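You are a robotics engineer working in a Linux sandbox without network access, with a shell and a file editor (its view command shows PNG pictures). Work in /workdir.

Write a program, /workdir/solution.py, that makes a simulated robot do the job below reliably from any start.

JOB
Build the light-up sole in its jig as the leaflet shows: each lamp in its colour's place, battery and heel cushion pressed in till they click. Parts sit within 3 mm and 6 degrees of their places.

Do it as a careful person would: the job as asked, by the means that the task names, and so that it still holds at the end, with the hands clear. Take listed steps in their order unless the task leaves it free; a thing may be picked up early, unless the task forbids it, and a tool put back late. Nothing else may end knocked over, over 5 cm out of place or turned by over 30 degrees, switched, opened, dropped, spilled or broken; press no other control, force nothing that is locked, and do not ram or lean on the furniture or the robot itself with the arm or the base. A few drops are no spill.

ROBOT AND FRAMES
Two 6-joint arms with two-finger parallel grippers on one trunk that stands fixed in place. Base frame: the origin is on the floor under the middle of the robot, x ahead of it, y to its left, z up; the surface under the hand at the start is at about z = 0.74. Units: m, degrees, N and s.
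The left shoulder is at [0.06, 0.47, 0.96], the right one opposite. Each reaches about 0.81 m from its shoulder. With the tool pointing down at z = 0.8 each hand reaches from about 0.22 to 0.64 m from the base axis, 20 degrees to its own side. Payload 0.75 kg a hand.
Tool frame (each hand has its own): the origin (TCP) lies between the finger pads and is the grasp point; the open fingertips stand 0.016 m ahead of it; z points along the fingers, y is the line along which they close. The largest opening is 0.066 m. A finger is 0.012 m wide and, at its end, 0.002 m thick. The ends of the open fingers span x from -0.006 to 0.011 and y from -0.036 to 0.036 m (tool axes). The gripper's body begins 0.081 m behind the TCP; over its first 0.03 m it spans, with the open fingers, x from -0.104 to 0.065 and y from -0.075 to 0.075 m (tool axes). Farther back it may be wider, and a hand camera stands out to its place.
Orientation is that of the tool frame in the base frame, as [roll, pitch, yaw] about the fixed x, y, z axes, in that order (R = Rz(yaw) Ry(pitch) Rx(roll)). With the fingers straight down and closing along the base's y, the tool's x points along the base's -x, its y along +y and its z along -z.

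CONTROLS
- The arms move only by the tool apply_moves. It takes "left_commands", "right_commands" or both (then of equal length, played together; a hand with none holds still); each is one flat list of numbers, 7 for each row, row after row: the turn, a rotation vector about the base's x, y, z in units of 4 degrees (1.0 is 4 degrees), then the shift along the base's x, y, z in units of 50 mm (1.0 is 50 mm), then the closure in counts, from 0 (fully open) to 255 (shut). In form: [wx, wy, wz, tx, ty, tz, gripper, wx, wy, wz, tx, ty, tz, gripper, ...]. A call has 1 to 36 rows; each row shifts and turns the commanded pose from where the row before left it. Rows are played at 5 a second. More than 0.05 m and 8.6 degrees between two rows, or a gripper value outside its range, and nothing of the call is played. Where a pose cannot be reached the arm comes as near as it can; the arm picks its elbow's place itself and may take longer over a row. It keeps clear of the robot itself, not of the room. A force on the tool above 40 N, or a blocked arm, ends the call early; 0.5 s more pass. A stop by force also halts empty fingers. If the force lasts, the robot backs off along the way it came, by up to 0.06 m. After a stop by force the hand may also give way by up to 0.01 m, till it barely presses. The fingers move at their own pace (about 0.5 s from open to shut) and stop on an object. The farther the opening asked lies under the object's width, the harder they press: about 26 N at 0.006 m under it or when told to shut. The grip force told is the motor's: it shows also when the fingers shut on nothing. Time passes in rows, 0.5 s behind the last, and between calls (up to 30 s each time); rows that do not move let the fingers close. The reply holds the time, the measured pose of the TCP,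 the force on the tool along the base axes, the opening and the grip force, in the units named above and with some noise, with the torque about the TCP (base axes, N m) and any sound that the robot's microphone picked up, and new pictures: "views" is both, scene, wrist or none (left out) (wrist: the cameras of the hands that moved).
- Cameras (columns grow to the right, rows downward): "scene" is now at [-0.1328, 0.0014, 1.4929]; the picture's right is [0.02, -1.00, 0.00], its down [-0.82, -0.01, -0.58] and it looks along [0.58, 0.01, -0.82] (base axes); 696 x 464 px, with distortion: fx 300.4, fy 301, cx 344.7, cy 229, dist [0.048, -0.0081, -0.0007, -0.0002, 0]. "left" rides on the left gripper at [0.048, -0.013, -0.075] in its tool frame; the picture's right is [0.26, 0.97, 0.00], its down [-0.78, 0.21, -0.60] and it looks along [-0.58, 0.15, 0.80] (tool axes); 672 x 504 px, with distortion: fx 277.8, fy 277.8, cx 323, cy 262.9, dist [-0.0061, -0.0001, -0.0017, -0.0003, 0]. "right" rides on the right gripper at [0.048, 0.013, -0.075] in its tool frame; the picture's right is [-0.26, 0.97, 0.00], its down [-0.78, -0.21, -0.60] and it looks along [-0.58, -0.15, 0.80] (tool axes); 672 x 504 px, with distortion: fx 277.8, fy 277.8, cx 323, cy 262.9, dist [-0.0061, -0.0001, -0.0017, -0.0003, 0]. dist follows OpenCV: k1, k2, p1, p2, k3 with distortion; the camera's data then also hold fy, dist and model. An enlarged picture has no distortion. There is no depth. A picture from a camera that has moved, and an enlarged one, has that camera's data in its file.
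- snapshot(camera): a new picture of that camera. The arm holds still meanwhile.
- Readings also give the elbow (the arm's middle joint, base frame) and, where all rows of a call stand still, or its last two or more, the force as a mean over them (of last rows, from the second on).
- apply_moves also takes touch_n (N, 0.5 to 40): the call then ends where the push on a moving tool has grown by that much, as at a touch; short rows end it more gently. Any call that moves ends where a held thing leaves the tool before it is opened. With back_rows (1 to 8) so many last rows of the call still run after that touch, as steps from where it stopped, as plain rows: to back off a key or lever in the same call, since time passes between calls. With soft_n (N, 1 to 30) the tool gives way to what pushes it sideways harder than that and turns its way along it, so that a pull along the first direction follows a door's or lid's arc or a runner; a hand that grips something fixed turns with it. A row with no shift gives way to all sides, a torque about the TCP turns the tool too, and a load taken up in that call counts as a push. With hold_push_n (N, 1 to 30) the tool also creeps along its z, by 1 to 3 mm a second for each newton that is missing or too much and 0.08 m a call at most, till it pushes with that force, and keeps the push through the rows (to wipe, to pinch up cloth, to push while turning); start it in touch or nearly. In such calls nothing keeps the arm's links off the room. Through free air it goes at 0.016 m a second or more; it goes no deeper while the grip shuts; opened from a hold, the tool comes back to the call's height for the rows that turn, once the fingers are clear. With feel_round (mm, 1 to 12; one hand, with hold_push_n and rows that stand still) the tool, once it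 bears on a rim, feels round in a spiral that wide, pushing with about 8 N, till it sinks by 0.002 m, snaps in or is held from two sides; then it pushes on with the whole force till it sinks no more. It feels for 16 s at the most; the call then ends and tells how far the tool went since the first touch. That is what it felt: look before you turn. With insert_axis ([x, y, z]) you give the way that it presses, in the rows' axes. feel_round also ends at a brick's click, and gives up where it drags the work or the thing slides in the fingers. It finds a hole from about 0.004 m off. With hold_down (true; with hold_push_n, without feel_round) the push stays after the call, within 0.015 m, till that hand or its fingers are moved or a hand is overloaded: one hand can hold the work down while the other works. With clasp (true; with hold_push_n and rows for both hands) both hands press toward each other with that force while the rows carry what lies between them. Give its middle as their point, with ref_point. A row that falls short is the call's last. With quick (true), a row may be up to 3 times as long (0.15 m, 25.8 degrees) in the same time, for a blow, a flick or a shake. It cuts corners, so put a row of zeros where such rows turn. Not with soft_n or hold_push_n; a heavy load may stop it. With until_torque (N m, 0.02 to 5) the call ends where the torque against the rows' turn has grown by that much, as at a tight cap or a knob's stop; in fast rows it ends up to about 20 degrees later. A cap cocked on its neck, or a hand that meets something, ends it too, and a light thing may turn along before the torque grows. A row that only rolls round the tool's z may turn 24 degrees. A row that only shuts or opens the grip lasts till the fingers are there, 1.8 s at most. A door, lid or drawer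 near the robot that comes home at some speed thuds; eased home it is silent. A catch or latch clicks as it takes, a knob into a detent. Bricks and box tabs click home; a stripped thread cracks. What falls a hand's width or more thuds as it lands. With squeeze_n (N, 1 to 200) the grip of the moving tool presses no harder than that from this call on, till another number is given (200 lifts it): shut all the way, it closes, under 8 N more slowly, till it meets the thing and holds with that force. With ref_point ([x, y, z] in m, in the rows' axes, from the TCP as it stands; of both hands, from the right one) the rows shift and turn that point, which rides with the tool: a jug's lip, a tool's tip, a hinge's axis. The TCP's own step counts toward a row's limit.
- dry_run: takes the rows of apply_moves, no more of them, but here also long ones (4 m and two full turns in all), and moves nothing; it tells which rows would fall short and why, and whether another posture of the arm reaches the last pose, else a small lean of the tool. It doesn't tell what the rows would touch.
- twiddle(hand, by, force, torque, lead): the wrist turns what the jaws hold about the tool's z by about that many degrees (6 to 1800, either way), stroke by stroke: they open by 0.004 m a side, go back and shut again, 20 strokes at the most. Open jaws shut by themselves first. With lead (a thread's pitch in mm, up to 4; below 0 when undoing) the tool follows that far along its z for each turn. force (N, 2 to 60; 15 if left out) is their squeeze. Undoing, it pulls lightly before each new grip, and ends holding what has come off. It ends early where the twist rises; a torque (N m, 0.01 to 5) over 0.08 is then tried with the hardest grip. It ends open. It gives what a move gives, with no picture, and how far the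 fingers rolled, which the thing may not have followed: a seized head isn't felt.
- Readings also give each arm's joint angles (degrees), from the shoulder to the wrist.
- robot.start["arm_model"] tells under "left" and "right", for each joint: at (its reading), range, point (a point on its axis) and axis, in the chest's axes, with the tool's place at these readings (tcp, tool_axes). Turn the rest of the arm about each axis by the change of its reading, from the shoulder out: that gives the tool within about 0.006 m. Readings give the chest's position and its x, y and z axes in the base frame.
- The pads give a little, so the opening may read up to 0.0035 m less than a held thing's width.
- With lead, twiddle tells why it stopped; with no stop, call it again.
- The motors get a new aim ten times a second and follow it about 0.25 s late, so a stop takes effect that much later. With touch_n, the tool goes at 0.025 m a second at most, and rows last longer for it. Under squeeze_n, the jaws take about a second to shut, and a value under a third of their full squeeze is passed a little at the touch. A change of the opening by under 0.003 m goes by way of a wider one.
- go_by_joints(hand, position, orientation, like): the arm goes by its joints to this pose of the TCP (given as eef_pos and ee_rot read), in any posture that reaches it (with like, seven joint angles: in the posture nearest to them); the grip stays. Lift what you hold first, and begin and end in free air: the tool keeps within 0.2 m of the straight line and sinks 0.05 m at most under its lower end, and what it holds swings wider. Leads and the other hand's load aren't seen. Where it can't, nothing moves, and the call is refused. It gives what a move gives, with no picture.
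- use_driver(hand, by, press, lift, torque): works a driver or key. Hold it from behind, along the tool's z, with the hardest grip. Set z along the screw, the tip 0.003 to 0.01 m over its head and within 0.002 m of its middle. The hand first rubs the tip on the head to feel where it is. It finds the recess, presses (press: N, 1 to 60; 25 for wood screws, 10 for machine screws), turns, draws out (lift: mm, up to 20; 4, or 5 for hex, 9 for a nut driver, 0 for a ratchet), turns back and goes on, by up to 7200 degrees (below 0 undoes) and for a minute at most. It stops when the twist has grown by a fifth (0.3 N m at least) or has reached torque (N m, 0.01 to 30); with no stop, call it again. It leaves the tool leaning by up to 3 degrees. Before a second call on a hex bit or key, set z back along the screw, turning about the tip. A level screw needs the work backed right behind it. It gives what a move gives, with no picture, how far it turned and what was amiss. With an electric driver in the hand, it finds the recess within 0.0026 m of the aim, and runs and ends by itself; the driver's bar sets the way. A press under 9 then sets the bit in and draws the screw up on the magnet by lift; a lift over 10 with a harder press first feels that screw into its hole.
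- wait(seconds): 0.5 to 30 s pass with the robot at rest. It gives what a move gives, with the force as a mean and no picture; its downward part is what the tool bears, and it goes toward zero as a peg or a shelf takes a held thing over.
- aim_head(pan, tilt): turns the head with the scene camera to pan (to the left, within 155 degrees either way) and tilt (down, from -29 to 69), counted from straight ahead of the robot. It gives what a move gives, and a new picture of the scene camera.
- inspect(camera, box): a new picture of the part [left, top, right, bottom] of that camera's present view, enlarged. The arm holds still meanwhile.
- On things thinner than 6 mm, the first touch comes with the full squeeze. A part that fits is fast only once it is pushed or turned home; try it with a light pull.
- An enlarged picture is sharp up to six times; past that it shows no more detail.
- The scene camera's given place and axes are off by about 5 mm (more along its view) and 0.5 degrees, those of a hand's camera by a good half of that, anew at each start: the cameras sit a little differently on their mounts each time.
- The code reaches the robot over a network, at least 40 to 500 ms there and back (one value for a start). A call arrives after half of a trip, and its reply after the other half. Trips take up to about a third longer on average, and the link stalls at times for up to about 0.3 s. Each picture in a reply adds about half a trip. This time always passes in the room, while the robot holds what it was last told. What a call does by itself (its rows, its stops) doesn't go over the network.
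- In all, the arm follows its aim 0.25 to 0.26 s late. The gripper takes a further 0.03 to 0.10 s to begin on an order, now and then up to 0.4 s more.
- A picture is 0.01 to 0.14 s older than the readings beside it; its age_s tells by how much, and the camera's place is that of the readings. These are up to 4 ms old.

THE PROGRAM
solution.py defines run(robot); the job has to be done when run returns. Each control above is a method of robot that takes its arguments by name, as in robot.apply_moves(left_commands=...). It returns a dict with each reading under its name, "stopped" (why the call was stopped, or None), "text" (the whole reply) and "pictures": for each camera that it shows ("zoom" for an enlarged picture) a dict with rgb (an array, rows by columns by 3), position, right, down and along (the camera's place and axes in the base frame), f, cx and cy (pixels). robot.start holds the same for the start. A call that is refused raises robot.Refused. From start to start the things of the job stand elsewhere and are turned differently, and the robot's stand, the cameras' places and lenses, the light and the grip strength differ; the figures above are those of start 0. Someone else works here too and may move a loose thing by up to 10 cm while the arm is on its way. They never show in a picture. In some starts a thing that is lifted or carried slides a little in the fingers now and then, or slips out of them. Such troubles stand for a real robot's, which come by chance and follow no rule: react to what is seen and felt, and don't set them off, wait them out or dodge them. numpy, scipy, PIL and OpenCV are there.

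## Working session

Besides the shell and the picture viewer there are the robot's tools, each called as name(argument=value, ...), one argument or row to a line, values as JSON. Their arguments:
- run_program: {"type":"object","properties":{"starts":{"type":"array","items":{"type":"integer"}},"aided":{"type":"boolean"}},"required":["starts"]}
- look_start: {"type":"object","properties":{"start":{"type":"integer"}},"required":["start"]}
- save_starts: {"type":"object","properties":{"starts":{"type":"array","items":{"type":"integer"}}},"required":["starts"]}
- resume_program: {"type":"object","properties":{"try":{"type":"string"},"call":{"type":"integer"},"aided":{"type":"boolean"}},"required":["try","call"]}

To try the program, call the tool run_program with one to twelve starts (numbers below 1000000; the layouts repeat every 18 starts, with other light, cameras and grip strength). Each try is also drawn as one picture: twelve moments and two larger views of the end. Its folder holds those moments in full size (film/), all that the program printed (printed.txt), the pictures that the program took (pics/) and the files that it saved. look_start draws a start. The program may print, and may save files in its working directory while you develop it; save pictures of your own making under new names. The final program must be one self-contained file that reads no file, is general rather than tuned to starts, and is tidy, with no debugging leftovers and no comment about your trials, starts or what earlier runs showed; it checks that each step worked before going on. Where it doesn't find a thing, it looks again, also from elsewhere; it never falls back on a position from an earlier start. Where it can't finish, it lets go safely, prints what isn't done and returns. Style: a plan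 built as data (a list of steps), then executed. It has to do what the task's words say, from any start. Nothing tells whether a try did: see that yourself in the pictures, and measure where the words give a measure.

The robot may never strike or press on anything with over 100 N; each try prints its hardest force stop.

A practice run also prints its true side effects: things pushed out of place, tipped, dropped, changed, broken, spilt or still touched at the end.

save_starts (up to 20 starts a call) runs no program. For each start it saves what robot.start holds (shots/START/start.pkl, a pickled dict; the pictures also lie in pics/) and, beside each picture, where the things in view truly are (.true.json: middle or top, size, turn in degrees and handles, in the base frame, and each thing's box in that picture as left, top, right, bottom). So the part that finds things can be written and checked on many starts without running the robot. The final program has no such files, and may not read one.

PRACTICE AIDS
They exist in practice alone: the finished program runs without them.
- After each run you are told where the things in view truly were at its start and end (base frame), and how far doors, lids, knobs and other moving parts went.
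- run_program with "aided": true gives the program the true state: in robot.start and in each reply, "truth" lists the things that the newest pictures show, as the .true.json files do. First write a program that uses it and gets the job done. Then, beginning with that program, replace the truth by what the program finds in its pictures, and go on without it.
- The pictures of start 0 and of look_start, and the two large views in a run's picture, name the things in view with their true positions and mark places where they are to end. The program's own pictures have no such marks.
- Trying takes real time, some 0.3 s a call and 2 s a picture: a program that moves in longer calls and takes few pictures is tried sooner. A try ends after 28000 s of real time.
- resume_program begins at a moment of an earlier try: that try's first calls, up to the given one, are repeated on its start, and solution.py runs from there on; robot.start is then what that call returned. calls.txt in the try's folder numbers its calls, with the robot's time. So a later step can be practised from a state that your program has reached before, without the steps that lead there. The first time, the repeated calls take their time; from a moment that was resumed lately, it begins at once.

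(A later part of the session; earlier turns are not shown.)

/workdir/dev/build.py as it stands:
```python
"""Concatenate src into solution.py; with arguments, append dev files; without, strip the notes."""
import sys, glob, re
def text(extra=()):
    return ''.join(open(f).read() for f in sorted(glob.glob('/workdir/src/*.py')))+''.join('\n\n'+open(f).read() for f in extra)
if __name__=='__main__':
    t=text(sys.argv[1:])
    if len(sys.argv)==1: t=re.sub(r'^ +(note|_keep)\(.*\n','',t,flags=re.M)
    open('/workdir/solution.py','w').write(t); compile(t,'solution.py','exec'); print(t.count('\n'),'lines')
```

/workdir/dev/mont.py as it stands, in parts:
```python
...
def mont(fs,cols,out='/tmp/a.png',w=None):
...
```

```bash
cd /workdir; cp -r src /tmp/src_v11; python3 dev/build.py; awk 'length>120{print FILENAME": "FNR": "length}' solution.py; grep -nE "note\(|_keep|open\(|pickle|truth|start [0-9]|TODO|debug" solution.py; python3 -m pyflakes solution.py 2>&1 | head; python3 - <<'E'
import ast,re,collections
s=open('/workdir/solution.py').read(); t=ast.parse(s)
names=[n.name for n in ast.walk(t) if isinstance(n,(ast.FunctionDef,ast.ClassDef))]
names+=[x.id for n in t.body if isinstance(n,ast.Assign) for tg in n.targets for x in ast.walk(tg) if isinstance(x,ast.Name)]
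names+=[(a.asname or a.name) for n in t.body if isinstance(n,(ast.Import,ast.ImportFrom)) for a in n.names]
print('used once:',[n for n in set(names) if len(re.findall(r'\b'+n+r'\b',s))<2])
for f in ast.walk(t):
    if isinstance(f,ast.FunctionDef):
        st={x.id for x in ast.walk(f) if isinstance(x,ast.Name) and isinstance(x.ctx,ast.Store)}|{a.arg for a in f.args.args}
        ld={x.id for x in ast.walk(f) if isinstance(x,ast.Name) and isinstance(x.ctx,ast.Load)}
        u=st-ld-{'_','self'}
        if u: print(f.name,u)
E
diff <(cat /tmp/final_v1.py) solution.py | head -300
```

```text
1761 lines
1022:        self.take_note(found)
1035:    def take_note(self, found):
1077:                self.take_note([(0, self.settled(Part(kind, pose), self.close_up))])
1684:                self.bench.take_note(entry for entry in self.bench.parts_in(arm.look()) if entry[1].kind is kind)
python3.13: No module named pyflakes
used once: ['run']
13a14
> from functools import partial
1092,1093c1093,1094
<     def terrain(self, without=None, after=None):
<         """The things on the table but for one loose part, as they are now or will be after these steps."""
---
>     def terrain(self, without=(), after=None):
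>         """The things on the table but for some loose parts, as they are now or will be after these steps."""
1095c1096,1097
<         loose = [put(spare @ part.pose, part.kind.corners) for part in self.loose if part is not without]
---
>         loose = [put(spare @ part.pose, part.kind.corners) for part in self.loose
>                  if not any(part is other for other in without)]
1106a1109
> RUN_UP = 14.0  # how far behind a part the midsole is set down to rake it
1112c1115
< Carry = namedtuple('Carry', 'cost grasp start end to_seat')
---
> Carry = namedtuple('Carry', 'cost grasp start end to_goal')
1114a1118
> Stroke = namedtuple('Stroke', 'cost pose way')  # pose: the midsole's, as it begins to rake
1159,1160c1163,1164
< def pair_up(grasp, starts, ends, to_seat):
<     cost = grasp.cost + (grasp.risk if to_seat else 0)
---
> def pair_up(grasp, starts, ends, to_goal):
>     cost = grasp.cost + (grasp.risk if to_goal else 0)
1162c1166
<                           grasp, start.pose, end.pose, to_seat) for start in starts for end in ends)
---
>                           grasp, start.pose, end.pose, to_goal) for start in starts for end in ends)
1198,1200c1202,1228
< def plan_carry(bench, grasps, step, part, direct):
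<     """How to take a part straight to its seat, or else to a free spot from which a hand can; or None."""
<     kind, terrain = part.kind, bench.terrain(without=part)
---
> def seat_stances(bench, step, grasp, terrain):
>     """The stances in which a grasp sets a part into its opening, as deep as there is room for."""
>     kind = step.kind
>     for short in (0, 1, 2.5):
>         depth = set_depth(step, kind.height - grasp.grip.depth - 1) - short
>         seats = kind.alike(bench.seat(step) @ shift(z=step.depth - depth))[:1 if kind is BATTERY else None]
>         found = depth > 2.9 and stances(grasp.arm, grasp.hold, seats, terrain, grasp.grip.width + 5)
>         if found:
>             return [stance._replace(cost=stance.cost + 1.2 * short) for stance in found]
>     return []
> 
> 
> def stroke_stances(strokes, grasp, terrain):
>     """The stances from which a grasp on the midsole can make one of these strokes."""
>     def at(pose):
>         return stances(grasp.arm, grasp.hold, [pose], terrain, grasp.grip.width)
> 
>     return [first._replace(cost=stroke.cost + first.cost + last.cost) for stroke in strokes
>             for first in at(stroke.pose) for last in at(shift(*stroke.way) @ stroke.pose)]
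> 
> 
> def plan_carry(bench, grasps, part, at_goal, direct=True):
>     """How to take a part straight to a goal, or else to a free spot from which a hand can; or None.
> 
>     at_goal(grasp, terrain) gives the stances at the goal.
>     """
>     kind, terrain = part.kind, bench.terrain(without=[part])
1205,1213d1232
<     def at_seat(grasp):
<         for short in (0, 1, 2.5):
<             depth = set_depth(step, kind.height - grasp.grip.depth - 1) - short
<             seats = kind.alike(bench.seat(step) @ shift(z=step.depth - depth))[:1 if kind is BATTERY else None]
<             found = depth > 2.9 and stances(grasp.arm, grasp.hold, seats, terrain, grasp.grip.width + 5)
<             if found:
<                 return [stance._replace(cost=stance.cost + 1.2 * short) for stance in found]
<         return []
< 
1219,1220c1238,1239
<         setters.append((grasp, at_seat(grasp) if grasp.risk < math.inf else []))
<         if direct:
---
>         setters.append((grasp, at_goal(grasp, terrain) if grasp.risk < math.inf else []))
>         if direct and part.pose[2, 3] == TABLE_Z:
1225c1244
<     for spot in free_spots(kind, terrain):
---
>     for spot in free_spots(kind, terrain) if setters else []:
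1243a1263,1266
> def remoteness(pose, arms):
>     return min(norm(pose[:3, 3] - arm.shoulder) for arm in arms)
> 
> 
1259c1282
<     terrain, offers = bench.terrain(without=part), []
---
>     terrain, offers = bench.terrain(without=[part]), []
1268,1269c1291
<             afar = min(norm(end[:3, 3] - arm.shoulder) for arm in arms)
<             cost = touch.cost + afar / 2 - 50 * can_take(grasps, Part(MIDSOLE, end), terrain)
---
>             cost = touch.cost + remoteness(end, arms) / 2 - 50 * can_take(grasps, Part(MIDSOLE, end), terrain)
1273a1296,1321
> def plan_strokes(bench, arms, part, midsole):
>     """The ways in which the midsole, set down behind a part flat or on its toe, can rake it towards an arm."""
>     round_part, round_rake = bench.terrain(without=[part]), bench.terrain(without=[part, midsole])
>     toe, rakes, strokes = shift(x=MIDSOLE.outline[:, 0].max()), [], []
>     for pitch, spacing in ((0, 25), (12, 8), (22, 7), (32, 6)):
>         dipped = toe @ turn('y', pitch) @ inv(toe)
>         for spot, along in zip(*outline_edges(MIDSOLE.outline, 0, spacing=spacing)):
>             x, y, z = put(dipped, spot)
>             if x > 10 and z < 7:  # with the spot at the origin, and facing along x
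>                 rakes.append(turn('z', 90 - math.degrees(math.atan2(along[1], along[0]))) @ shift(-x, -y) @ dipped)
>     for heading, length in itertools.product(range(0, 360, 15), (30, 50)):
>         ahead = put(turn('z', heading), (1, 0, 0))
>         path = [shift(*way * ahead) @ part.pose for way in np.linspace(10, length, 4)]
>         gain = remoteness(part.pose, arms) - remoteness(path[-1], arms)
>         if gain < 10 or not all(is_free(part.kind, pose, round_part, 4) for pose in path):
>             continue
>         cost = (50 - gain) / 6 + 2 * (not is_free(part.kind, path[-1], round_part, 15))
>         behind = (part.kind.corners @ part.pose[:3, :3].T @ ahead).min() - RUN_UP
>         for rake in rakes:
>             pose = shift(*part.pose[:3, 3] + behind * ahead) @ turn('z', heading) @ rake
>             if all(is_free(MIDSOLE, shift(*way * ahead - (0, 0, 4)) @ pose, round_rake, 3)
>                    for way in np.linspace(0, RUN_UP + length, 4)):
>                 strokes.append(Stroke(cost, pose, (RUN_UP + length) * ahead))
>     return strokes
> 
> 
1383a1432,1438
>     def check_held(self, grasp, kind, held, view):
>         """The pose of the held part in the tool's axes, which has to be as it was."""
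>         seen = self.measure_held(grasp, kind, held, view)
>         if seen is None or norm(put(seen, kind.top) - put(held, kind.top), axis=1).max() > 2 + kind.radius / 70:
>             raise Setback(f'the {kind.name} has slid in the fingers')
>         return seen
> 
1388c1443
<         terrain = self.bench.terrain(without=part)
---
>         terrain = self.bench.terrain(without=[part])
1422c1477,1478
<         arm.travel(arm.above(pose @ grasp.hold, max(CARRY_Z + 1 - pose[2, 3], 14)), terrain, load)
---
>         height = max(CARRY_Z + 1 - put(pose, kind.corners)[:, 2].min(), 14)
>         arm.travel(arm.above(pose @ grasp.hold, height), terrain, load)
1426,1428c1482,1483
<     def lay_down(self, grasp, kind, held, pose, terrain):
<         arm = grasp.arm
<         self.bring(grasp, kind, held, pose, terrain)
---
>     def touch_down(self, arm, held, pose):
>         """Lowers the held part till it rests on the table. Returns the descent."""
1433c1488,1493
<         arm.set_jaws(grasp.opening)
---
>         return descent
> 
>     def lay_down(self, grasp, kind, held, pose, terrain):
>         self.bring(grasp, kind, held, pose, terrain)
>         self.touch_down(grasp.arm, held, pose)
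>         grasp.arm.set_jaws(grasp.opening)
1444,1446c1504
<         seen = self.measure_held(grasp, kind, held, view)
<         if seen is None or norm(put(seen, kind.top) - put(held, kind.top), axis=1).max() > 2 + kind.radius / 70:
<             raise Setback(f'the {kind.name} has slid in the fingers')
---
>         seen = self.check_held(grasp, kind, held, view)
1512c1570
<         plans = [(plan_carry(bench, self.grasps[kind], step, part, direct=part.pose[2, 3] == TABLE_Z), part)
---
>         plans = [(plan_carry(bench, self.grasps[kind], part, partial(seat_stances, bench, step)), part)
1516c1574,1575
<             self.move(step, *min(plans, key=lambda plan: (plan[1].pose[2, 3] == TABLE_Z, plan[0].cost)))
---
>             carry, part = min(plans, key=lambda plan: (plan[1].pose[2, 3] == TABLE_Z, plan[0].cost))
>             self.move(part, carry, partial(self.set_in, step))
1520c1579
<             raise Setback(f'the {kind.name} lies where no hand can take it')
---
>             self.rake(parts[0])
1527,1528c1586,1588
<             if last and not can_take(self.grasps[part.kind], part, bench.terrain(without=part, after=PLAN[:last])):
<                 carry = plan_carry(bench, self.grasps[part.kind], PLAN[last], part, direct=False)
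---
>             if last and not can_take(self.grasps[part.kind], part, bench.terrain(without=[part], after=PLAN[:last])):
>                 at_seat = partial(seat_stances, bench, PLAN[last])
>                 carry = plan_carry(bench, self.grasps[part.kind], part, at_seat, direct=False)
1530c1590
<                     self.move(PLAN[last], carry, part)
---
>                     self.move(part, carry)
1534,1536c1594,1596
<     def move(self, step, carry, part):
<         bench, kind = self.bench, step.kind
<         grasp, terrain = carry.grasp, bench.terrain(without=part)
---
>     def move(self, part, carry, at_goal=None):
>         """Takes a part to a free spot, or over its goal, where at_goal(carry, held) goes on with it."""
>         kind, grasp, terrain = part.kind, carry.grasp, self.bench.terrain(without=[part])
1540c1600
<             if carry.to_seat:
---
>             if carry.to_goal:
1542c1602
<                 self.set_in(step, carry, held)
---
>                 at_goal(carry, held)
1579a1640,1660
> 
>     def rake(self, part):
>         """Draws a part that no hand can reach nearer, with the midsole for a rake."""
>         bench, grasps = self.bench, self.grasps[MIDSOLE]
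>         for midsole in (other for other in bench.loose if other.kind is MIDSOLE):
>             strokes = plan_strokes(bench, self.arms, part, midsole)
>             carry = plan_carry(bench, grasps, midsole, partial(stroke_stances, strokes))
>             if carry:
>                 return self.move(midsole, carry, partial(self.sweep, midsole, strokes))
>             if strokes and not can_take(grasps, midsole, bench.terrain(without=[midsole])):
>                 return self.shove(midsole)
>         raise Setback(f'the {part.kind.name} lies where no hand can take it')
> 
>     def sweep(self, midsole, strokes, carry, held):
>         """Makes the stroke over which the midsole has been brought, and puts that back."""
>         arm, way = carry.grasp.arm, next(stroke.way for stroke in strokes if stroke.pose is carry.end)
>         held = self.check_held(carry.grasp, MIDSOLE, held, arm.look(put(arm.tool() @ held, MIDSOLE.top)))
>         descent = self.touch_down(arm, held, carry.end)
>         for offset in (way, way * (1 - RUN_UP / norm(way)) + (0, 0, 15)):
>             arm.glide(descent.tool_at(offset), pace=5)
>         self.lay_down(carry.grasp, MIDSOLE, held, carry.start, self.bench.terrain(without=[midsole]))
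```

```bash
cd /workdir; cp solution.py /tmp/final_v2.py
```

```text
(no output)
```

run_program(
  starts=[151,152,153,154,155,156,157,158,159,160,161,162],
)

```text
start 151: the program ran to its end; ended at 1028 s after 504 calls; force stops 0; side effects: none; picture: runs/058_start151/film.png
truly, at the start (base frame, m): flasher module middle [0.355, 0.316, 0.745], turned -156.0 degrees; sole stiffener middle [0.654, 0.147, 0.747], turned 161.0 degrees; forefoot pad middle [0.53, 0.415, 0.747], turned 82.0 degrees; lamp capsule middle [0.453, -0.041, 0.747], turned 99.0 degrees; lamp capsule middle [0.357, -0.245, 0.747], turned -130.0 degrees; lamp capsule middle [0.403, 0.056, 0.747], turned -10.0 degrees; lamp capsule middle [0.458, 0.083, 0.747], turned -89.0 degrees; lamp capsule middle [0.401, 0.017, 0.747], turned 105.0 degrees; lamp capsule middle [0.699, -0.207, 0.747], turned -99.0 degrees; midsole middle [0.543, -0.382, 0.748], turned -179.0 degrees; flasher battery middle [0.396, 0.253, 0.745], turned -109.0 degrees; heel cushion middle [0.526, 0.209, 0.745], turned -50.0 degrees; outsole middle [0.555, 0.03, 0.755], turned -90.0 degrees
truly, at the end (base frame, m): flasher module middle [0.554, 0.1, 0.761], turned -89.0 degrees; sole stiffener middle [0.554, 0.04, 0.763], turned 90.0 degrees; lamp capsule middle [0.582, 0.018, 0.763], turned 111.0 degrees; lamp capsule middle [0.586, -0.026, 0.763], turned -81.0 degrees; lamp capsule middle [0.525, -0.026, 0.763], turned -33.0 degrees; lamp capsule middle [0.577, 0.062, 0.763], turned -79.0 degrees; lamp capsule middle [0.53, 0.062, 0.763], turned 122.0 degrees; lamp capsule middle [0.524, 0.017, 0.763], turned -67.0 degrees; midsole middle [0.555, 0.03, 0.77], turned -90.0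 degrees; flasher battery middle [0.554, 0.1, 0.766], turned -89.0 degrees; heel cushion middle [0.555, 0.101, 0.78], turned -70.0 degrees
Looking again: the red lamp is no longer where it was.
The sole is built.

start 152: the program ran to its end; ended at 993 s after 535 calls; force stops 0; side effects: none; picture: runs/058_start152/film.png
truly, at the start (base frame, m): flasher module middle [0.584, 0.233, 0.745], turned -11.0 degrees; sole stiffener middle [0.638, 0.247, 0.747], turned 89.0 degrees; forefoot pad middle [0.439, 0.154, 0.747], turned 161.0 degrees; lamp capsule middle [0.635, 0.071, 0.747], turned -128.0 degrees; lamp capsule middle [0.329, 0.043, 0.747], turned 136.0 degrees; lamp capsule middle [0.522, -0.187, 0.747], turned 94.0 degrees; lamp capsule middle [0.445, 0.045, 0.747], turned 30.0 degrees; lamp capsule middle [0.553, -0.221, 0.747], turned 139.0 degrees; lamp capsule middle [0.401, -0.044, 0.747], turned 23.0 degrees; midsole middle [0.702, -0.304, 0.748], turned 97.0 degrees; flasher battery middle [0.582, 0.391, 0.745], turned -85.0 degrees; heel cushion middle [0.42, 0.331, 0.745], turned -172.0 degrees; outsole middle [0.555, 0.03, 0.755], turned -90.0 degrees
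truly, at the end (base frame, m): flasher module middle [0.555, 0.101, 0.761], turned -90.0 degrees; sole stiffener middle [0.553, 0.042, 0.763], turned 90.0 degrees; forefoot pad middle [0.555, -0.028, 0.763], turned 90.0 degrees; lamp capsule middle [0.581, 0.018, 0.763], turned -128.0 degrees; lamp capsule middle [0.523, 0.019, 0.763], turned 147.0 degrees; lamp capsule middle [0.524, -0.025, 0.763], turned 94.0 degrees; lamp capsule middle [0.577, 0.062, 0.763], turned 51.0 degrees; lamp capsule middle [0.529, 0.063, 0.763], turned -162.0 degrees; lamp capsule middle [0.585, -0.026, 0.763], turned 21.0 degrees; midsole middle [0.554, 0.031, 0.77], turned -90.0 degrees; heel cushion middle [0.554, 0.102, 0.78], turned 180.0 degrees
Putting the flasher module back: the flasher module has slid in the fingers.
The sole is built.

start 153: the program ran to its end; ended at 926 s after 540 calls; force stops 0; side effects: none; picture: runs/058_start153/film.png
truly, at the start (base frame, m): flasher module middle [0.517, 0.337, 0.745], turned -86.0 degrees; sole stiffener middle [0.386, 0.316, 0.747], turned -22.0 degrees; forefoot pad middle [0.623, 0.559, 0.747], turned 6.0 degrees; lamp capsule middle [0.485, -0.252, 0.747], turned 65.0 degrees; lamp capsule middle [0.456, 0.08, 0.747], turned 25.0 degrees; lamp capsule middle [0.585, -0.024, 0.747], turned -81.0 degrees; lamp capsule middle [0.635, 0.091, 0.747], turned -78.0 degrees; lamp capsule middle [0.428, 0.19, 0.747], turned -25.0 degrees; lamp capsule middle [0.402, -0.148, 0.747], turned 103.0 degrees; midsole middle [0.649, -0.262, 0.748], turned 85.0 degrees; flasher battery middle [0.448, 0.377, 0.745], turned -133.0 degrees; heel cushion middle [0.395, 0.489, 0.745], turned 150.0 degrees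; outsole middle [0.555, 0.13, 0.755], turned -90.0 degrees
truly, at the end (base frame, m): flasher module middle [0.555, 0.202, 0.761], turned -90.0 degrees; sole stiffener middle [0.554, 0.141, 0.763], turned 90.0 degrees; forefoot pad middle [0.556, 0.072, 0.763], turned -90.0 degrees; lamp capsule middle [0.53, 0.162, 0.763], turned 119.0 degrees; lamp capsule middle [0.586, 0.075, 0.763], turned 42.0 degrees; lamp capsule middle [0.525, 0.074, 0.763], turned -42.0 degrees; lamp capsule middle [0.577, 0.163, 0.763], turned -70.0 degrees; lamp capsule middle [0.582, 0.119, 0.763], turned -36.0 degrees; lamp capsule middle [0.524, 0.118, 0.763], turned 100.0 degrees; midsole middle [0.556, 0.13, 0.77], turned -90.0 degrees; heel cushion middle [0.556, 0.201, 0.78], turned 80.0 degrees
Looking again: the jaws missed the red lamp.
The sole is built.

start 154: the program ran to its end; ended at 877 s after 514 calls; force stops 0; side effects: none; picture: runs/058_start154/film.png
truly, at the start (base frame, m): flasher module middle [0.457, 0.099, 0.745], turned -142.0 degrees; sole stiffener middle [0.386, -0.013, 0.747], turned -112.0 degrees; forefoot pad middle [0.609, 0.157, 0.747], turned -41.0 degrees; lamp capsule middle [0.438, -0.157, 0.747], turned 65.0 degrees; lamp capsule middle [0.459, -0.003, 0.747], turned 104.0 degrees; lamp capsule middle [0.568, -0.415, 0.747], turned 150.0 degrees; lamp capsule middle [0.428, -0.093, 0.747], turned -51.0 degrees; lamp capsule middle [0.441, -0.302, 0.747], turned -1.0 degrees; lamp capsule middle [0.311, -0.335, 0.747], turned 97.0 degrees; midsole middle [0.607, -0.3, 0.748], turned -2.0 degrees; flasher battery middle [0.543, 0.113, 0.745], turned -63.0 degrees; heel cushion middle [0.433, 0.193,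 0.745], turned 91.0 degrees; outsole middle [0.555, -0.07, 0.755], turned -90.0 degrees
truly, at the end (base frame, m): flasher module middle [0.555, 0.0, 0.761], turned 90.0 degrees; sole stiffener middle [0.554, -0.06, 0.763], turned -90.0 degrees; forefoot pad middle [0.556, -0.129, 0.763], turned -89.0 degrees; lamp capsule middle [0.582, -0.083, 0.763], turned 67.0 degrees; lamp capsule middle [0.586, -0.127, 0.763], turned 83.0 degrees; lamp capsule middle [0.525, -0.127, 0.763], turned -177.0 degrees; lamp capsule middle [0.577, -0.039, 0.763], turned -44.0 degrees; lamp capsule middle [0.53, -0.039, 0.763], turned 19.0 degrees; lamp capsule middle [0.524, -0.083, 0.763], turned 113.0 degrees; midsole middle [0.554, -0.071, 0.77], turned -90.0 degrees; flasher battery middle [0.555, 0.0, 0.766], turned -90.0 degrees; heel cushion middle [0.555, 0.0, 0.78], turned 60.0 degrees
Looking again: the flasher module is no longer where it was.
The sole is built.

start 155: the program ran to its end; ended at 968 s after 511 calls; force stops 0; side effects: none; picture: runs/058_start155/film.png
truly, at the start (base frame, m): flasher module middle [0.547, 0.231, 0.745], turned 154.0 degrees; sole stiffener middle [0.371, -0.056, 0.747], turned -26.0 degrees; forefoot pad middle [0.657, 0.164, 0.747], turned -150.0 degrees; lamp capsule middle [0.376, -0.103, 0.747], turned -60.0 degrees; lamp capsule middle [0.486, -0.22, 0.747], turned 119.0 degrees; lamp capsule middle [0.664, -0.092, 0.747], turned 176.0 degrees; lamp capsule middle [0.514, -0.266, 0.747], turned -133.0 degrees; lamp capsule middle [0.455, -0.06, 0.747], turned -128.0 degrees; lamp capsule middle [0.536, -0.218, 0.747], turned 77.0 degrees; midsole middle [0.671, -0.322, 0.748], turned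 113.0 degrees; flasher battery middle [0.452, 0.183, 0.745], turned -64.0 degrees; heel cushion middle [0.304, 0.074, 0.745], turned 118.0 degrees; outsole middle [0.555, -0.02, 0.755], turned -90.0 degrees
truly, at the end (base frame, m): flasher module middle [0.554, 0.051, 0.761], turned 90.0 degrees; sole stiffener middle [0.553, -0.01, 0.763], turned 90.0 degrees; forefoot pad middle [0.556, -0.078, 0.763], turned 90.0 degrees; lamp capsule middle [0.529, 0.012, 0.763], turned -31.0 degrees; lamp capsule middle [0.523, -0.032, 0.763], turned 126.0 degrees; lamp capsule middle [0.525, -0.076, 0.763], turned 124.0 degrees; lamp capsule middle [0.581, -0.032, 0.763], turned -126.0 degrees; midsole middle [0.554, -0.02, 0.77], turned -90.0 degrees; flasher battery middle [0.554, 0.051, 0.766], turned -90.0 degrees; heel cushion middle [0.554, 0.051, 0.78], turned 137.0 degrees
The sole is built.

start 156: the program ran to its end; ended at 839 s after 491 calls; force stops 0; side effects: none; picture: runs/058_start156/film.png
truly, at the start (base frame, m): flasher module middle [0.392, 0.012, 0.745], turned 134.0 degrees; sole stiffener middle [0.427, -0.104, 0.747], turned -134.0 degrees; forefoot pad middle [0.535, 0.2, 0.747], turned 70.0 degrees; lamp capsule middle [0.307, -0.187, 0.747], turned -176.0 degrees; lamp capsule middle [0.291, -0.14, 0.747], turned 30.0 degrees; lamp capsule middle [0.354, -0.178, 0.747], turned 66.0 degrees; lamp capsule middle [0.406, -0.175, 0.747], turned 77.0 degrees; lamp capsule middle [0.646, -0.165, 0.747], turned 62.0 degrees; lamp capsule middle [0.626, -0.262, 0.747], turned 27.0 degrees; midsole middle [0.516, -0.308, 0.748], turned 119.0 degrees; flasher battery middle [0.612, 0.275, 0.745], turned -65.0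 degrees; heel cushion middle [0.375, 0.196, 0.745], turned -99.0 degrees; outsole middle [0.555, -0.02, 0.755], turned -90.0 degrees
truly, at the end (base frame, m): flasher module middle [0.555, 0.051, 0.761], turned -90.0 degrees; sole stiffener middle [0.554, -0.009, 0.763], turned -90.0 degrees; forefoot pad middle [0.556, -0.078, 0.763], turned 91.0 degrees; lamp capsule middle [0.529, 0.011, 0.763], turned -97.0 degrees; lamp capsule middle [0.524, -0.033, 0.763], turned 52.0 degrees; lamp capsule middle [0.526, -0.077, 0.763], turned 77.0 degrees; lamp capsule middle [0.577, 0.012, 0.763], turned 123.0 degrees; midsole middle [0.554, -0.02, 0.77], turned -90.0 degrees; heel cushion middle [0.554, 0.051, 0.78], turned -89.0 degrees
Looking again: the forefoot pad is no longer where it was.
The sole is built.

start 157: the program ran to its end; ended at 873 s after 536 calls; force stops 0; side effects: none; picture: runs/058_start157/film.png
truly, at the start (base frame, m): flasher module middle [0.341, 0.285, 0.745], turned -97.0 degrees; sole stiffener middle [0.49, 0.31, 0.747], turned 67.0 degrees; forefoot pad middle [0.657, 0.348, 0.747], turned 22.0 degrees; lamp capsule middle [0.434, 0.047, 0.747], turned -154.0 degrees; lamp capsule middle [0.615, -0.063, 0.747], turned 17.0 degrees; lamp capsule middle [0.41, 0.002, 0.747], turned -44.0 degrees; lamp capsule middle [0.7, 0.195, 0.747], turned 140.0 degrees; lamp capsule middle [0.386, 0.055, 0.747], turned -180.0 degrees; lamp capsule middle [0.536, -0.081, 0.747], turned -172.0 degrees; midsole middle [0.574, -0.269, 0.748], turned -143.0 degrees; flasher battery middle [0.53, 0.492, 0.745], turned -104.0 degrees; heel cushion middle [0.461, 0.163, 0.745], turned -55.0 degrees; outsole middle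 [0.555, 0.13, 0.755], turned -90.0 degrees; leaflet middle [0.831, 0.165, 0.873], turned -91.0 degrees
truly, at the end (base frame, m): flasher module middle [0.555, 0.201, 0.761], turned -91.0 degrees; sole stiffener middle [0.554, 0.142, 0.763], turned 89.0 degrees; forefoot pad middle [0.556, 0.073, 0.763], turned 90.0 degrees; lamp capsule middle [0.582, 0.118, 0.763], turned -134.0 degrees; lamp capsule middle [0.524, 0.119, 0.763], turned 33.0 degrees; lamp capsule middle [0.525, 0.074, 0.763], turned 151.0 degrees; lamp capsule middle [0.53, 0.163, 0.763], turned -162.0 degrees; midsole middle [0.555, 0.13, 0.77], turned -90.0 degrees; flasher battery middle [0.555, 0.201, 0.766], turned 89.0 degrees; heel cushion middle [0.555, 0.201, 0.78], turned -34.0 degrees
Looking again: the battery is no longer where it was.
The sole is built.

start 158: the program ran to its end; ended at 879 s after 525 calls; force stops 0; side effects: none; picture: runs/058_start158/film.png
truly, at the start (base frame, m): flasher module middle [0.559, 0.358, 0.745], turned -104.0 degrees; sole stiffener middle [0.391, 0.033, 0.747], turned 162.0 degrees; forefoot pad middle [0.672, 0.13, 0.747], turned 123.0 degrees; lamp capsule middle [0.399, -0.206, 0.747], turned -115.0 degrees; lamp capsule middle [0.457, -0.257, 0.747], turned 175.0 degrees; lamp capsule middle [0.648, -0.072, 0.747], turned 148.0 degrees; lamp capsule middle [0.503, -0.229, 0.747], turned 89.0 degrees; lamp capsule middle [0.426, -0.037, 0.747], turned 168.0 degrees; lamp capsule middle [0.574, -0.319, 0.747], turned -17.0 degrees; midsole middle [0.747, -0.295, 0.748], turned -11.0 degrees; flasher battery middle [0.489, 0.32, 0.745], turned -57.0 degrees; heel cushion middle [0.659, 0.212, 0.745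], turned 172.0 degrees; outsole middle [0.555, 0.03, 0.755], turned -90.0 degrees
truly, at the end (base frame, m): sole stiffener middle [0.553, 0.041, 0.763], turned 90.0 degrees; forefoot pad middle [0.555, -0.028, 0.763], turned 89.0 degrees; lamp capsule middle [0.529, 0.062, 0.763], turned -49.0 degrees; lamp capsule middle [0.523, 0.018, 0.763], turned 175.0 degrees; lamp capsule middle [0.524, -0.026, 0.763], turned 138.0 degrees; lamp capsule middle [0.577, 0.062, 0.763], turned 130.0 degrees; lamp capsule middle [0.581, 0.018, 0.763], turned 178.0 degrees; midsole middle [0.555, 0.03, 0.77], turned -90.0 degrees; heel cushion middle [0.555, 0.101, 0.78], turned 163.0 degrees
Looking again: the flasher module is no longer where it was.
The sole is built.

start 159: the program ran to its end; ended at 1048 s after 547 calls; force stops 0; side effects: none; picture: runs/058_start159/film.png
truly, at the start (base frame, m): flasher module middle [0.439, 0.112, 0.745], turned -7.0 degrees; sole stiffener middle [0.474, 0.4, 0.747], turned -40.0 degrees; forefoot pad middle [0.427, 0.249, 0.747], turned -153.0 degrees; lamp capsule middle [0.348, -0.005, 0.747], turned 160.0 degrees; lamp capsule middle [0.672, 0.199, 0.747], turned 24.0 degrees; lamp capsule middle [0.329, 0.175, 0.747], turned -7.0 degrees; lamp capsule middle [0.383, 0.11, 0.747], turned -174.0 degrees; lamp capsule middle [0.401, -0.032, 0.747], turned 20.0 degrees; lamp capsule middle [0.647, 0.1, 0.747], turned -53.0 degrees; midsole middle [0.674, -0.166, 0.748], turned 28.0 degrees; flasher battery middle [0.558, 0.529, 0.745], turned -86.0 degrees; heel cushion middle [0.332, 0.411, 0.745], turned 39.0 degrees; outsole middle [0.555, 0.23, 0.755], turned -90.0 degrees
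truly, at the end (base frame, m): flasher module middle [0.555, 0.301, 0.761], turned 90.0 degrees; sole stiffener middle [0.554, 0.242, 0.763], turned -90.0 degrees; forefoot pad middle [0.555, 0.172, 0.763], turned -90.0 degrees; lamp capsule middle [0.53, 0.262, 0.763], turned -170.0 degrees; lamp capsule middle [0.586, 0.174, 0.763], turned 28.0 degrees; lamp capsule middle [0.524, 0.174, 0.763], turned -58.0 degrees; lamp capsule middle [0.577, 0.262, 0.763], turned -145.0 degrees; lamp capsule middle [0.581, 0.218, 0.763], turned 49.0 degrees; lamp capsule middle [0.523, 0.218, 0.763], turned -14.0 degrees; midsole middle [0.555, 0.231, 0.77], turned -90.0 degrees; heel cushion middle [0.555, 0.302, 0.78], turned -19.0 degrees
Putting the midsole back: the midsole has slid in the fingers.
Looking again: the left arm was stopped in row 6 (left hand): the held thing left the tool; the commanded pose is now the measured one.
The sole is built.

start 160: the program ran to its end; ended at 830 s after 521 calls; force stops 0; side effects: none; picture: runs/058_start160/film.png
truly, at the start (base frame, m): flasher module middle [0.456, 0.129, 0.745], turned -72.0 degrees; sole stiffener middle [0.377, 0.099, 0.747], turned 145.0 degrees; forefoot pad middle [0.678, 0.231, 0.747], turned -64.0 degrees; lamp capsule middle [0.459, 0.077, 0.747], turned -88.0 degrees; lamp capsule middle [0.427, 0.205, 0.747], turned 109.0 degrees; lamp capsule middle [0.434, -0.083, 0.747], turned -156.0 degrees; lamp capsule middle [0.349, 0.171, 0.747], turned 38.0 degrees; lamp capsule middle [0.616, -0.052, 0.747], turned -148.0 degrees; lamp capsule middle [0.602, -0.156, 0.747], turned 14.0 degrees; midsole middle [0.499, -0.29, 0.748], turned -124.0 degrees; flasher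 battery middle [0.422, 0.407, 0.745], turned -96.0 degrees; heel cushion middle [0.488, 0.443, 0.745], turned -92.0 degrees; outsole middle [0.555, 0.13, 0.755], turned -90.0 degrees; leaflet middle [0.825, 0.171, 0.873], turned -89.0 degrees
truly, at the end (base frame, m): flasher module middle [0.554, 0.202, 0.761], turned -90.0 degrees; forefoot pad middle [0.556, 0.073, 0.763], turned -90.0 degrees; lamp capsule middle [0.582, 0.119, 0.763], turned -68.0 degrees; lamp capsule middle [0.586, 0.075, 0.763], turned 91.0 degrees; lamp capsule middle [0.525, 0.075, 0.763], turned -125.0 degrees; lamp capsule middle [0.529, 0.163, 0.763], turned -87.0 degrees; lamp capsule middle [0.523, 0.119, 0.763], turned 46.0 degrees; midsole middle [0.555, 0.131, 0.77], turned -90.0 degrees; flasher battery middle [0.554, 0.202, 0.766], turned -91.0 degrees; heel cushion middle [0.555, 0.202, 0.78], turned -141.0 degrees
The sole is built.

start 161: the program ran to its end; ended at 1085 s after 565 calls; force stops 0; side effects: none; picture: runs/058_start161/film.png
truly, at the start (base frame, m): flasher module middle [0.651, 0.117, 0.745], turned 161.0 degrees; sole stiffener middle [0.333, 0.322, 0.747], turned -59.0 degrees; forefoot pad middle [0.631, 0.549, 0.747], turned 36.0 degrees; lamp capsule middle [0.618, -0.054, 0.747], turned 126.0 degrees; lamp capsule middle [0.442, -0.004, 0.747], turned -82.0 degrees; lamp capsule middle [0.583, -0.08, 0.747], turned -75.0 degrees; lamp capsule middle [0.397, 0.189, 0.747], turned 63.0 degrees; lamp capsule middle [0.435, 0.05, 0.747], turned 124.0 degrees; lamp capsule middle [0.285, -0.041, 0.747], turned -160.0 degrees; midsole middle [0.573, -0.224, 0.748], turned -164.0 degrees; flasher battery middle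 [0.466, 0.38, 0.745], turned -65.0 degrees; heel cushion middle [0.525, 0.372, 0.745], turned 23.0 degrees; outsole middle [0.555, 0.13, 0.755], turned -90.0 degrees
truly, at the end (base frame, m): flasher module middle [0.555, 0.202, 0.761], turned 89.0 degrees; sole stiffener middle [0.553, 0.142, 0.763], turned 90.0 degrees; lamp capsule middle [0.529, 0.163, 0.763], turned 174.0 degrees; lamp capsule middle [0.586, 0.074, 0.763], turned -62.0 degrees; lamp capsule middle [0.524, 0.074, 0.763], turned -44.0 degrees; lamp capsule middle [0.577, 0.163, 0.763], turned 62.0 degrees; lamp capsule middle [0.581, 0.119, 0.763], turned 145.0 degrees; lamp capsule middle [0.523, 0.119, 0.763], turned -130.0 degrees; midsole middle [0.554, 0.13, 0.77], turned -89.0 degrees; flasher battery middle [0.555, 0.202, 0.766], turned -90.0 degrees; heel cushion middle [0.554, 0.201, 0.78], turned 23.0 degrees
Looking again: the right arm was stopped in row 6 (right hand): the held thing left the tool; the commanded pose is now the measured one.
Looking again: the right arm was stopped in row 6 (right hand): the held thing left the tool; the commanded pose is now the measured one.
The sole is built.

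start 162: the program ran to its end; ended at 834 s after 487 calls; force stops 0; side effects: none; picture: runs/058_start162/film.png
truly, at the start (base frame, m): flasher module middle [0.403, 0.099, 0.745], turned 72.0 degrees; sole stiffener middle [0.588, 0.345, 0.747], turned 167.0 degrees; forefoot pad middle [0.655, 0.228, 0.747], turned -148.0 degrees; lamp capsule middle [0.352, -0.193, 0.747], turned 78.0 degrees; lamp capsule middle [0.499, 0.051, 0.747], turned 55.0 degrees; lamp capsule middle [0.535, -0.239, 0.747], turned 109.0 degrees; lamp capsule middle [0.408, -0.029, 0.747], turned 159.0 degrees; lamp capsule middle [0.459, -0.009, 0.747], turned -132.0 degrees; lamp capsule middle [0.444, -0.084, 0.747], turned -163.0 degrees; midsole middle [0.61, -0.269, 0.748], turned -93.0 degrees; flasher battery middle [0.526, 0.207, 0.745], turned -64.0 degrees; heel cushion middle [0.482, 0.104, 0.745], turned -2.0 degrees; outsole middle [0.605, 0.03, 0.755], turned -90.0 degrees
truly, at the end (base frame, m): flasher module middle [0.604, 0.101, 0.761], turned 90.0 degrees; sole stiffener middle [0.604, 0.041, 0.763], turned 91.0 degrees; forefoot pad middle [0.606, -0.028, 0.763], turned -89.0 degrees; lamp capsule middle [0.58, 0.061, 0.763], turned 127.0 degrees; lamp capsule middle [0.637, -0.026, 0.763], turned 57.0 degrees; lamp capsule middle [0.576, -0.027, 0.763], turned 160.0 degrees; lamp capsule middle [0.627, 0.062, 0.763], turned 170.0 degrees; lamp capsule middle [0.632, 0.018, 0.763], turned -142.0 degrees; lamp capsule middle [0.574, 0.017, 0.763], turned -153.0 degrees; midsole middle [0.605, 0.03, 0.77], turned -89.0 degrees; flasher battery middle [0.604, 0.101, 0.766], turned -90.0 degrees; heel cushion middle [0.605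, 0.101, 0.78], turned -2.0 degrees
Looking again: the left arm was stopped in row 9 (left hand): the held thing left the tool; the commanded pose is now the measured one.
The sole is built.
```

```bash
cd /workdir; cmp solution.py /tmp/final_v2.py && echo same; ls runs/058_start151 runs/058_start151/film; ls runs/058_start151/pics | wc -l; tail -5 runs/058_start151/calls.txt | cut -c1-250; grep -ciE "snap|click|pop|thud" runs/058_start1*/calls.txt; cat dev/mont.py; cat dev/summ.py
```

```text
same
runs/058_start151:
calls.txt
film
film.png
pics
printed.txt
solution.py

runs/058_start151/film:
00_0s.png
01_44s.png
02_73s.png
03_120s.png
04_177s.png
05_253s.png
06_312s.png
07_433s.png
08_602s.png
09_794s.png
10_881s.png
11_1028s.png
298
500 1024.3 s apply_moves
501 1025.5 s go_by_joints
502 1025.9 s inspect
503 1026.6 s inspect
504 1027.3 s inspect
runs/058_start151/calls.txt:0
runs/058_start152/calls.txt:0
runs/058_start153/calls.txt:0
runs/058_start154/calls.txt:0
runs/058_start155/calls.txt:0
runs/058_start156/calls.txt:0
runs/058_start157/calls.txt:0
runs/058_start158/calls.txt:0
runs/058_start159/calls.txt:0
runs/058_start160/calls.txt:0
runs/058_start161/calls.txt:0
runs/058_start162/calls.txt:0
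import sys
from PIL import Image, ImageDraw
def mont(fs,cols,out='/tmp/a.png',w=None):
    ims=[Image.open(f).convert('RGB') if isinstance(f,str) else Image.fromarray(f) for f in fs]
    if w: ims=[i.resize((w,int(i.height*w/i.width)),Image.LANCZOS) for i in ims]
    cw=max(i.width for i in ims); ch=max(i.height for i in ims)
    W=Image.new('RGB',(cw*cols,ch*((len(ims)+cols-1)//cols)))
    for k,i in enumerate(ims):
        W.paste(i,((k%cols)*cw,(k//cols)*ch))
        if isinstance(fs[k],str): ImageDraw.Draw(W).text(((k%cols)*cw+2,(k//cols)*ch+2),fs[k].split('/')[-1],fill=(255,255,0))
    W.save(out)
if __name__=='__main__': mont(sys.argv[3:],int(sys.argv[1]),w=int(sys.argv[2]) or None)
"""One line for each carry that was not plain; -a for all."""
import sys,re,glob
import numpy as np
def arr(l): return np.array(re.findall(r'\[([^\[\]]*)\]',l)[1].split(),float)
ALL='-a' in sys.argv
for d in sorted(sum((glob.glob(f'/workdir/runs/{a}*') for a in sys.argv[1:] if a!='-a'),[])):
    print(d.split('/')[-1]); row=''; odd=False; sinks=bears=helds=0
    for l in open(d+'/notes.txt'):
        w=l.split(); t=w[1] if len(w)>1 else ''
        if t=='PLAN':
            if row and (odd or ALL): print(row)
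            m=re.search(r'PLAN (.*) (left|right) (\w+) (\S+) (\S+) tilt (\S+) (\S+)',l); row=f' {w[0]:6}{m[1][:12]:12} {m[2][0]}{"" if m[3]=="True" else " relay"} c{float(m[4]):.0f} t{float(m[6]):.0f} d{m[7]}'; sinks=bears=helds=0; odd=float(m[4])>7
        elif t=='sink': sinks+=1
        elif t=='bear': bears+=1
        elif t=='grip': row+=f' s{sinks}'; odd|=sinks>11
        elif t in('held','inhand'):
            a=arr(l); row+=f' h({float(w[2]):.1f} {a[0]:.1f},{a[1]:.1f})'; odd|=bool(helds and np.hypot(*a[:2])>0.8) or float(w[2])<0.3; helds+=1
        elif t=='base': a=arr(l); row+=f' b({float(w[2]):.1f} {a[0]:.1f},{a[1]:.1f})'; odd|=float(w[2])<0.7
        elif t=='SET': a=arr(l); row+=f' SET n{bears} z{a[2]:.1f}'; odd|=bears>5; bears=0
        elif t=='PRESS': row+=' PRESS'; odd|=w[2] not in('battery','heel')
        elif t=='HEARD': row+=' '+w[2]; odd|=w[2]!='snap'
        elif t in('SETBACK','newcomer','stray'): row+=' '+' '.join(w[1:])[:70]; odd=True
    if odd or ALL: print(row[:400])
```

```bash
cd /workdir/dev; export OMP_NUM_THREADS=1; cat > t76.py <<'E'
from lib import *
import os,re
from PIL import Image, ImageDraw
Y=dict(zip(range(151,163),[30,30,130,-70,-20,-20,130,30,230,130,130,30])); X={162:605}
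ends=[];mids=[]
for s in range(151,163):
    d=f'/workdir/runs/058_start{s}/pics/'
    zs=sorted(glob.glob(d+'*_zoom.json'),key=lambda f:int(os.path.basename(f).split('_')[0]))
    last=json.load(open(zs[-1]))
    same=[f for f in zs if (lambda j: abs(j['f']-last['f'])<1 and abs(j['cx']-last['cx'])<3 and abs(j['cy']-last['cy'])<3 and norm(np.subtract(j['position'],last['position']))<0.005)(json.load(open(f)))]
    ims=[np.array(Image.open(f[:-4]+'png').convert('RGB')) for f in same]
    def yellow(im):
        r,g,b=np.moveaxis(im.astype(float),-1,0); return ((np.minimum(r,g)-b)>70)[150:330,330:560].sum()
    k=max(i for i,im in enumerate(ims) if yellow(im)>800)
    for L,im in ((mids,ims[k]),(ends,ims[-1])):
        p=Image.fromarray(np.ascontiguousarray(im[120:350,90:610])); ImageDraw.Draw(p).text((3,3),str(s),fill=(255,255,0)); L.append(np.array(p))
mont(mids,3,'/tmp/a.png'); mont(ends,3,'/tmp/b.png')
E
python3 t76.py
```

```text
(no output)
```

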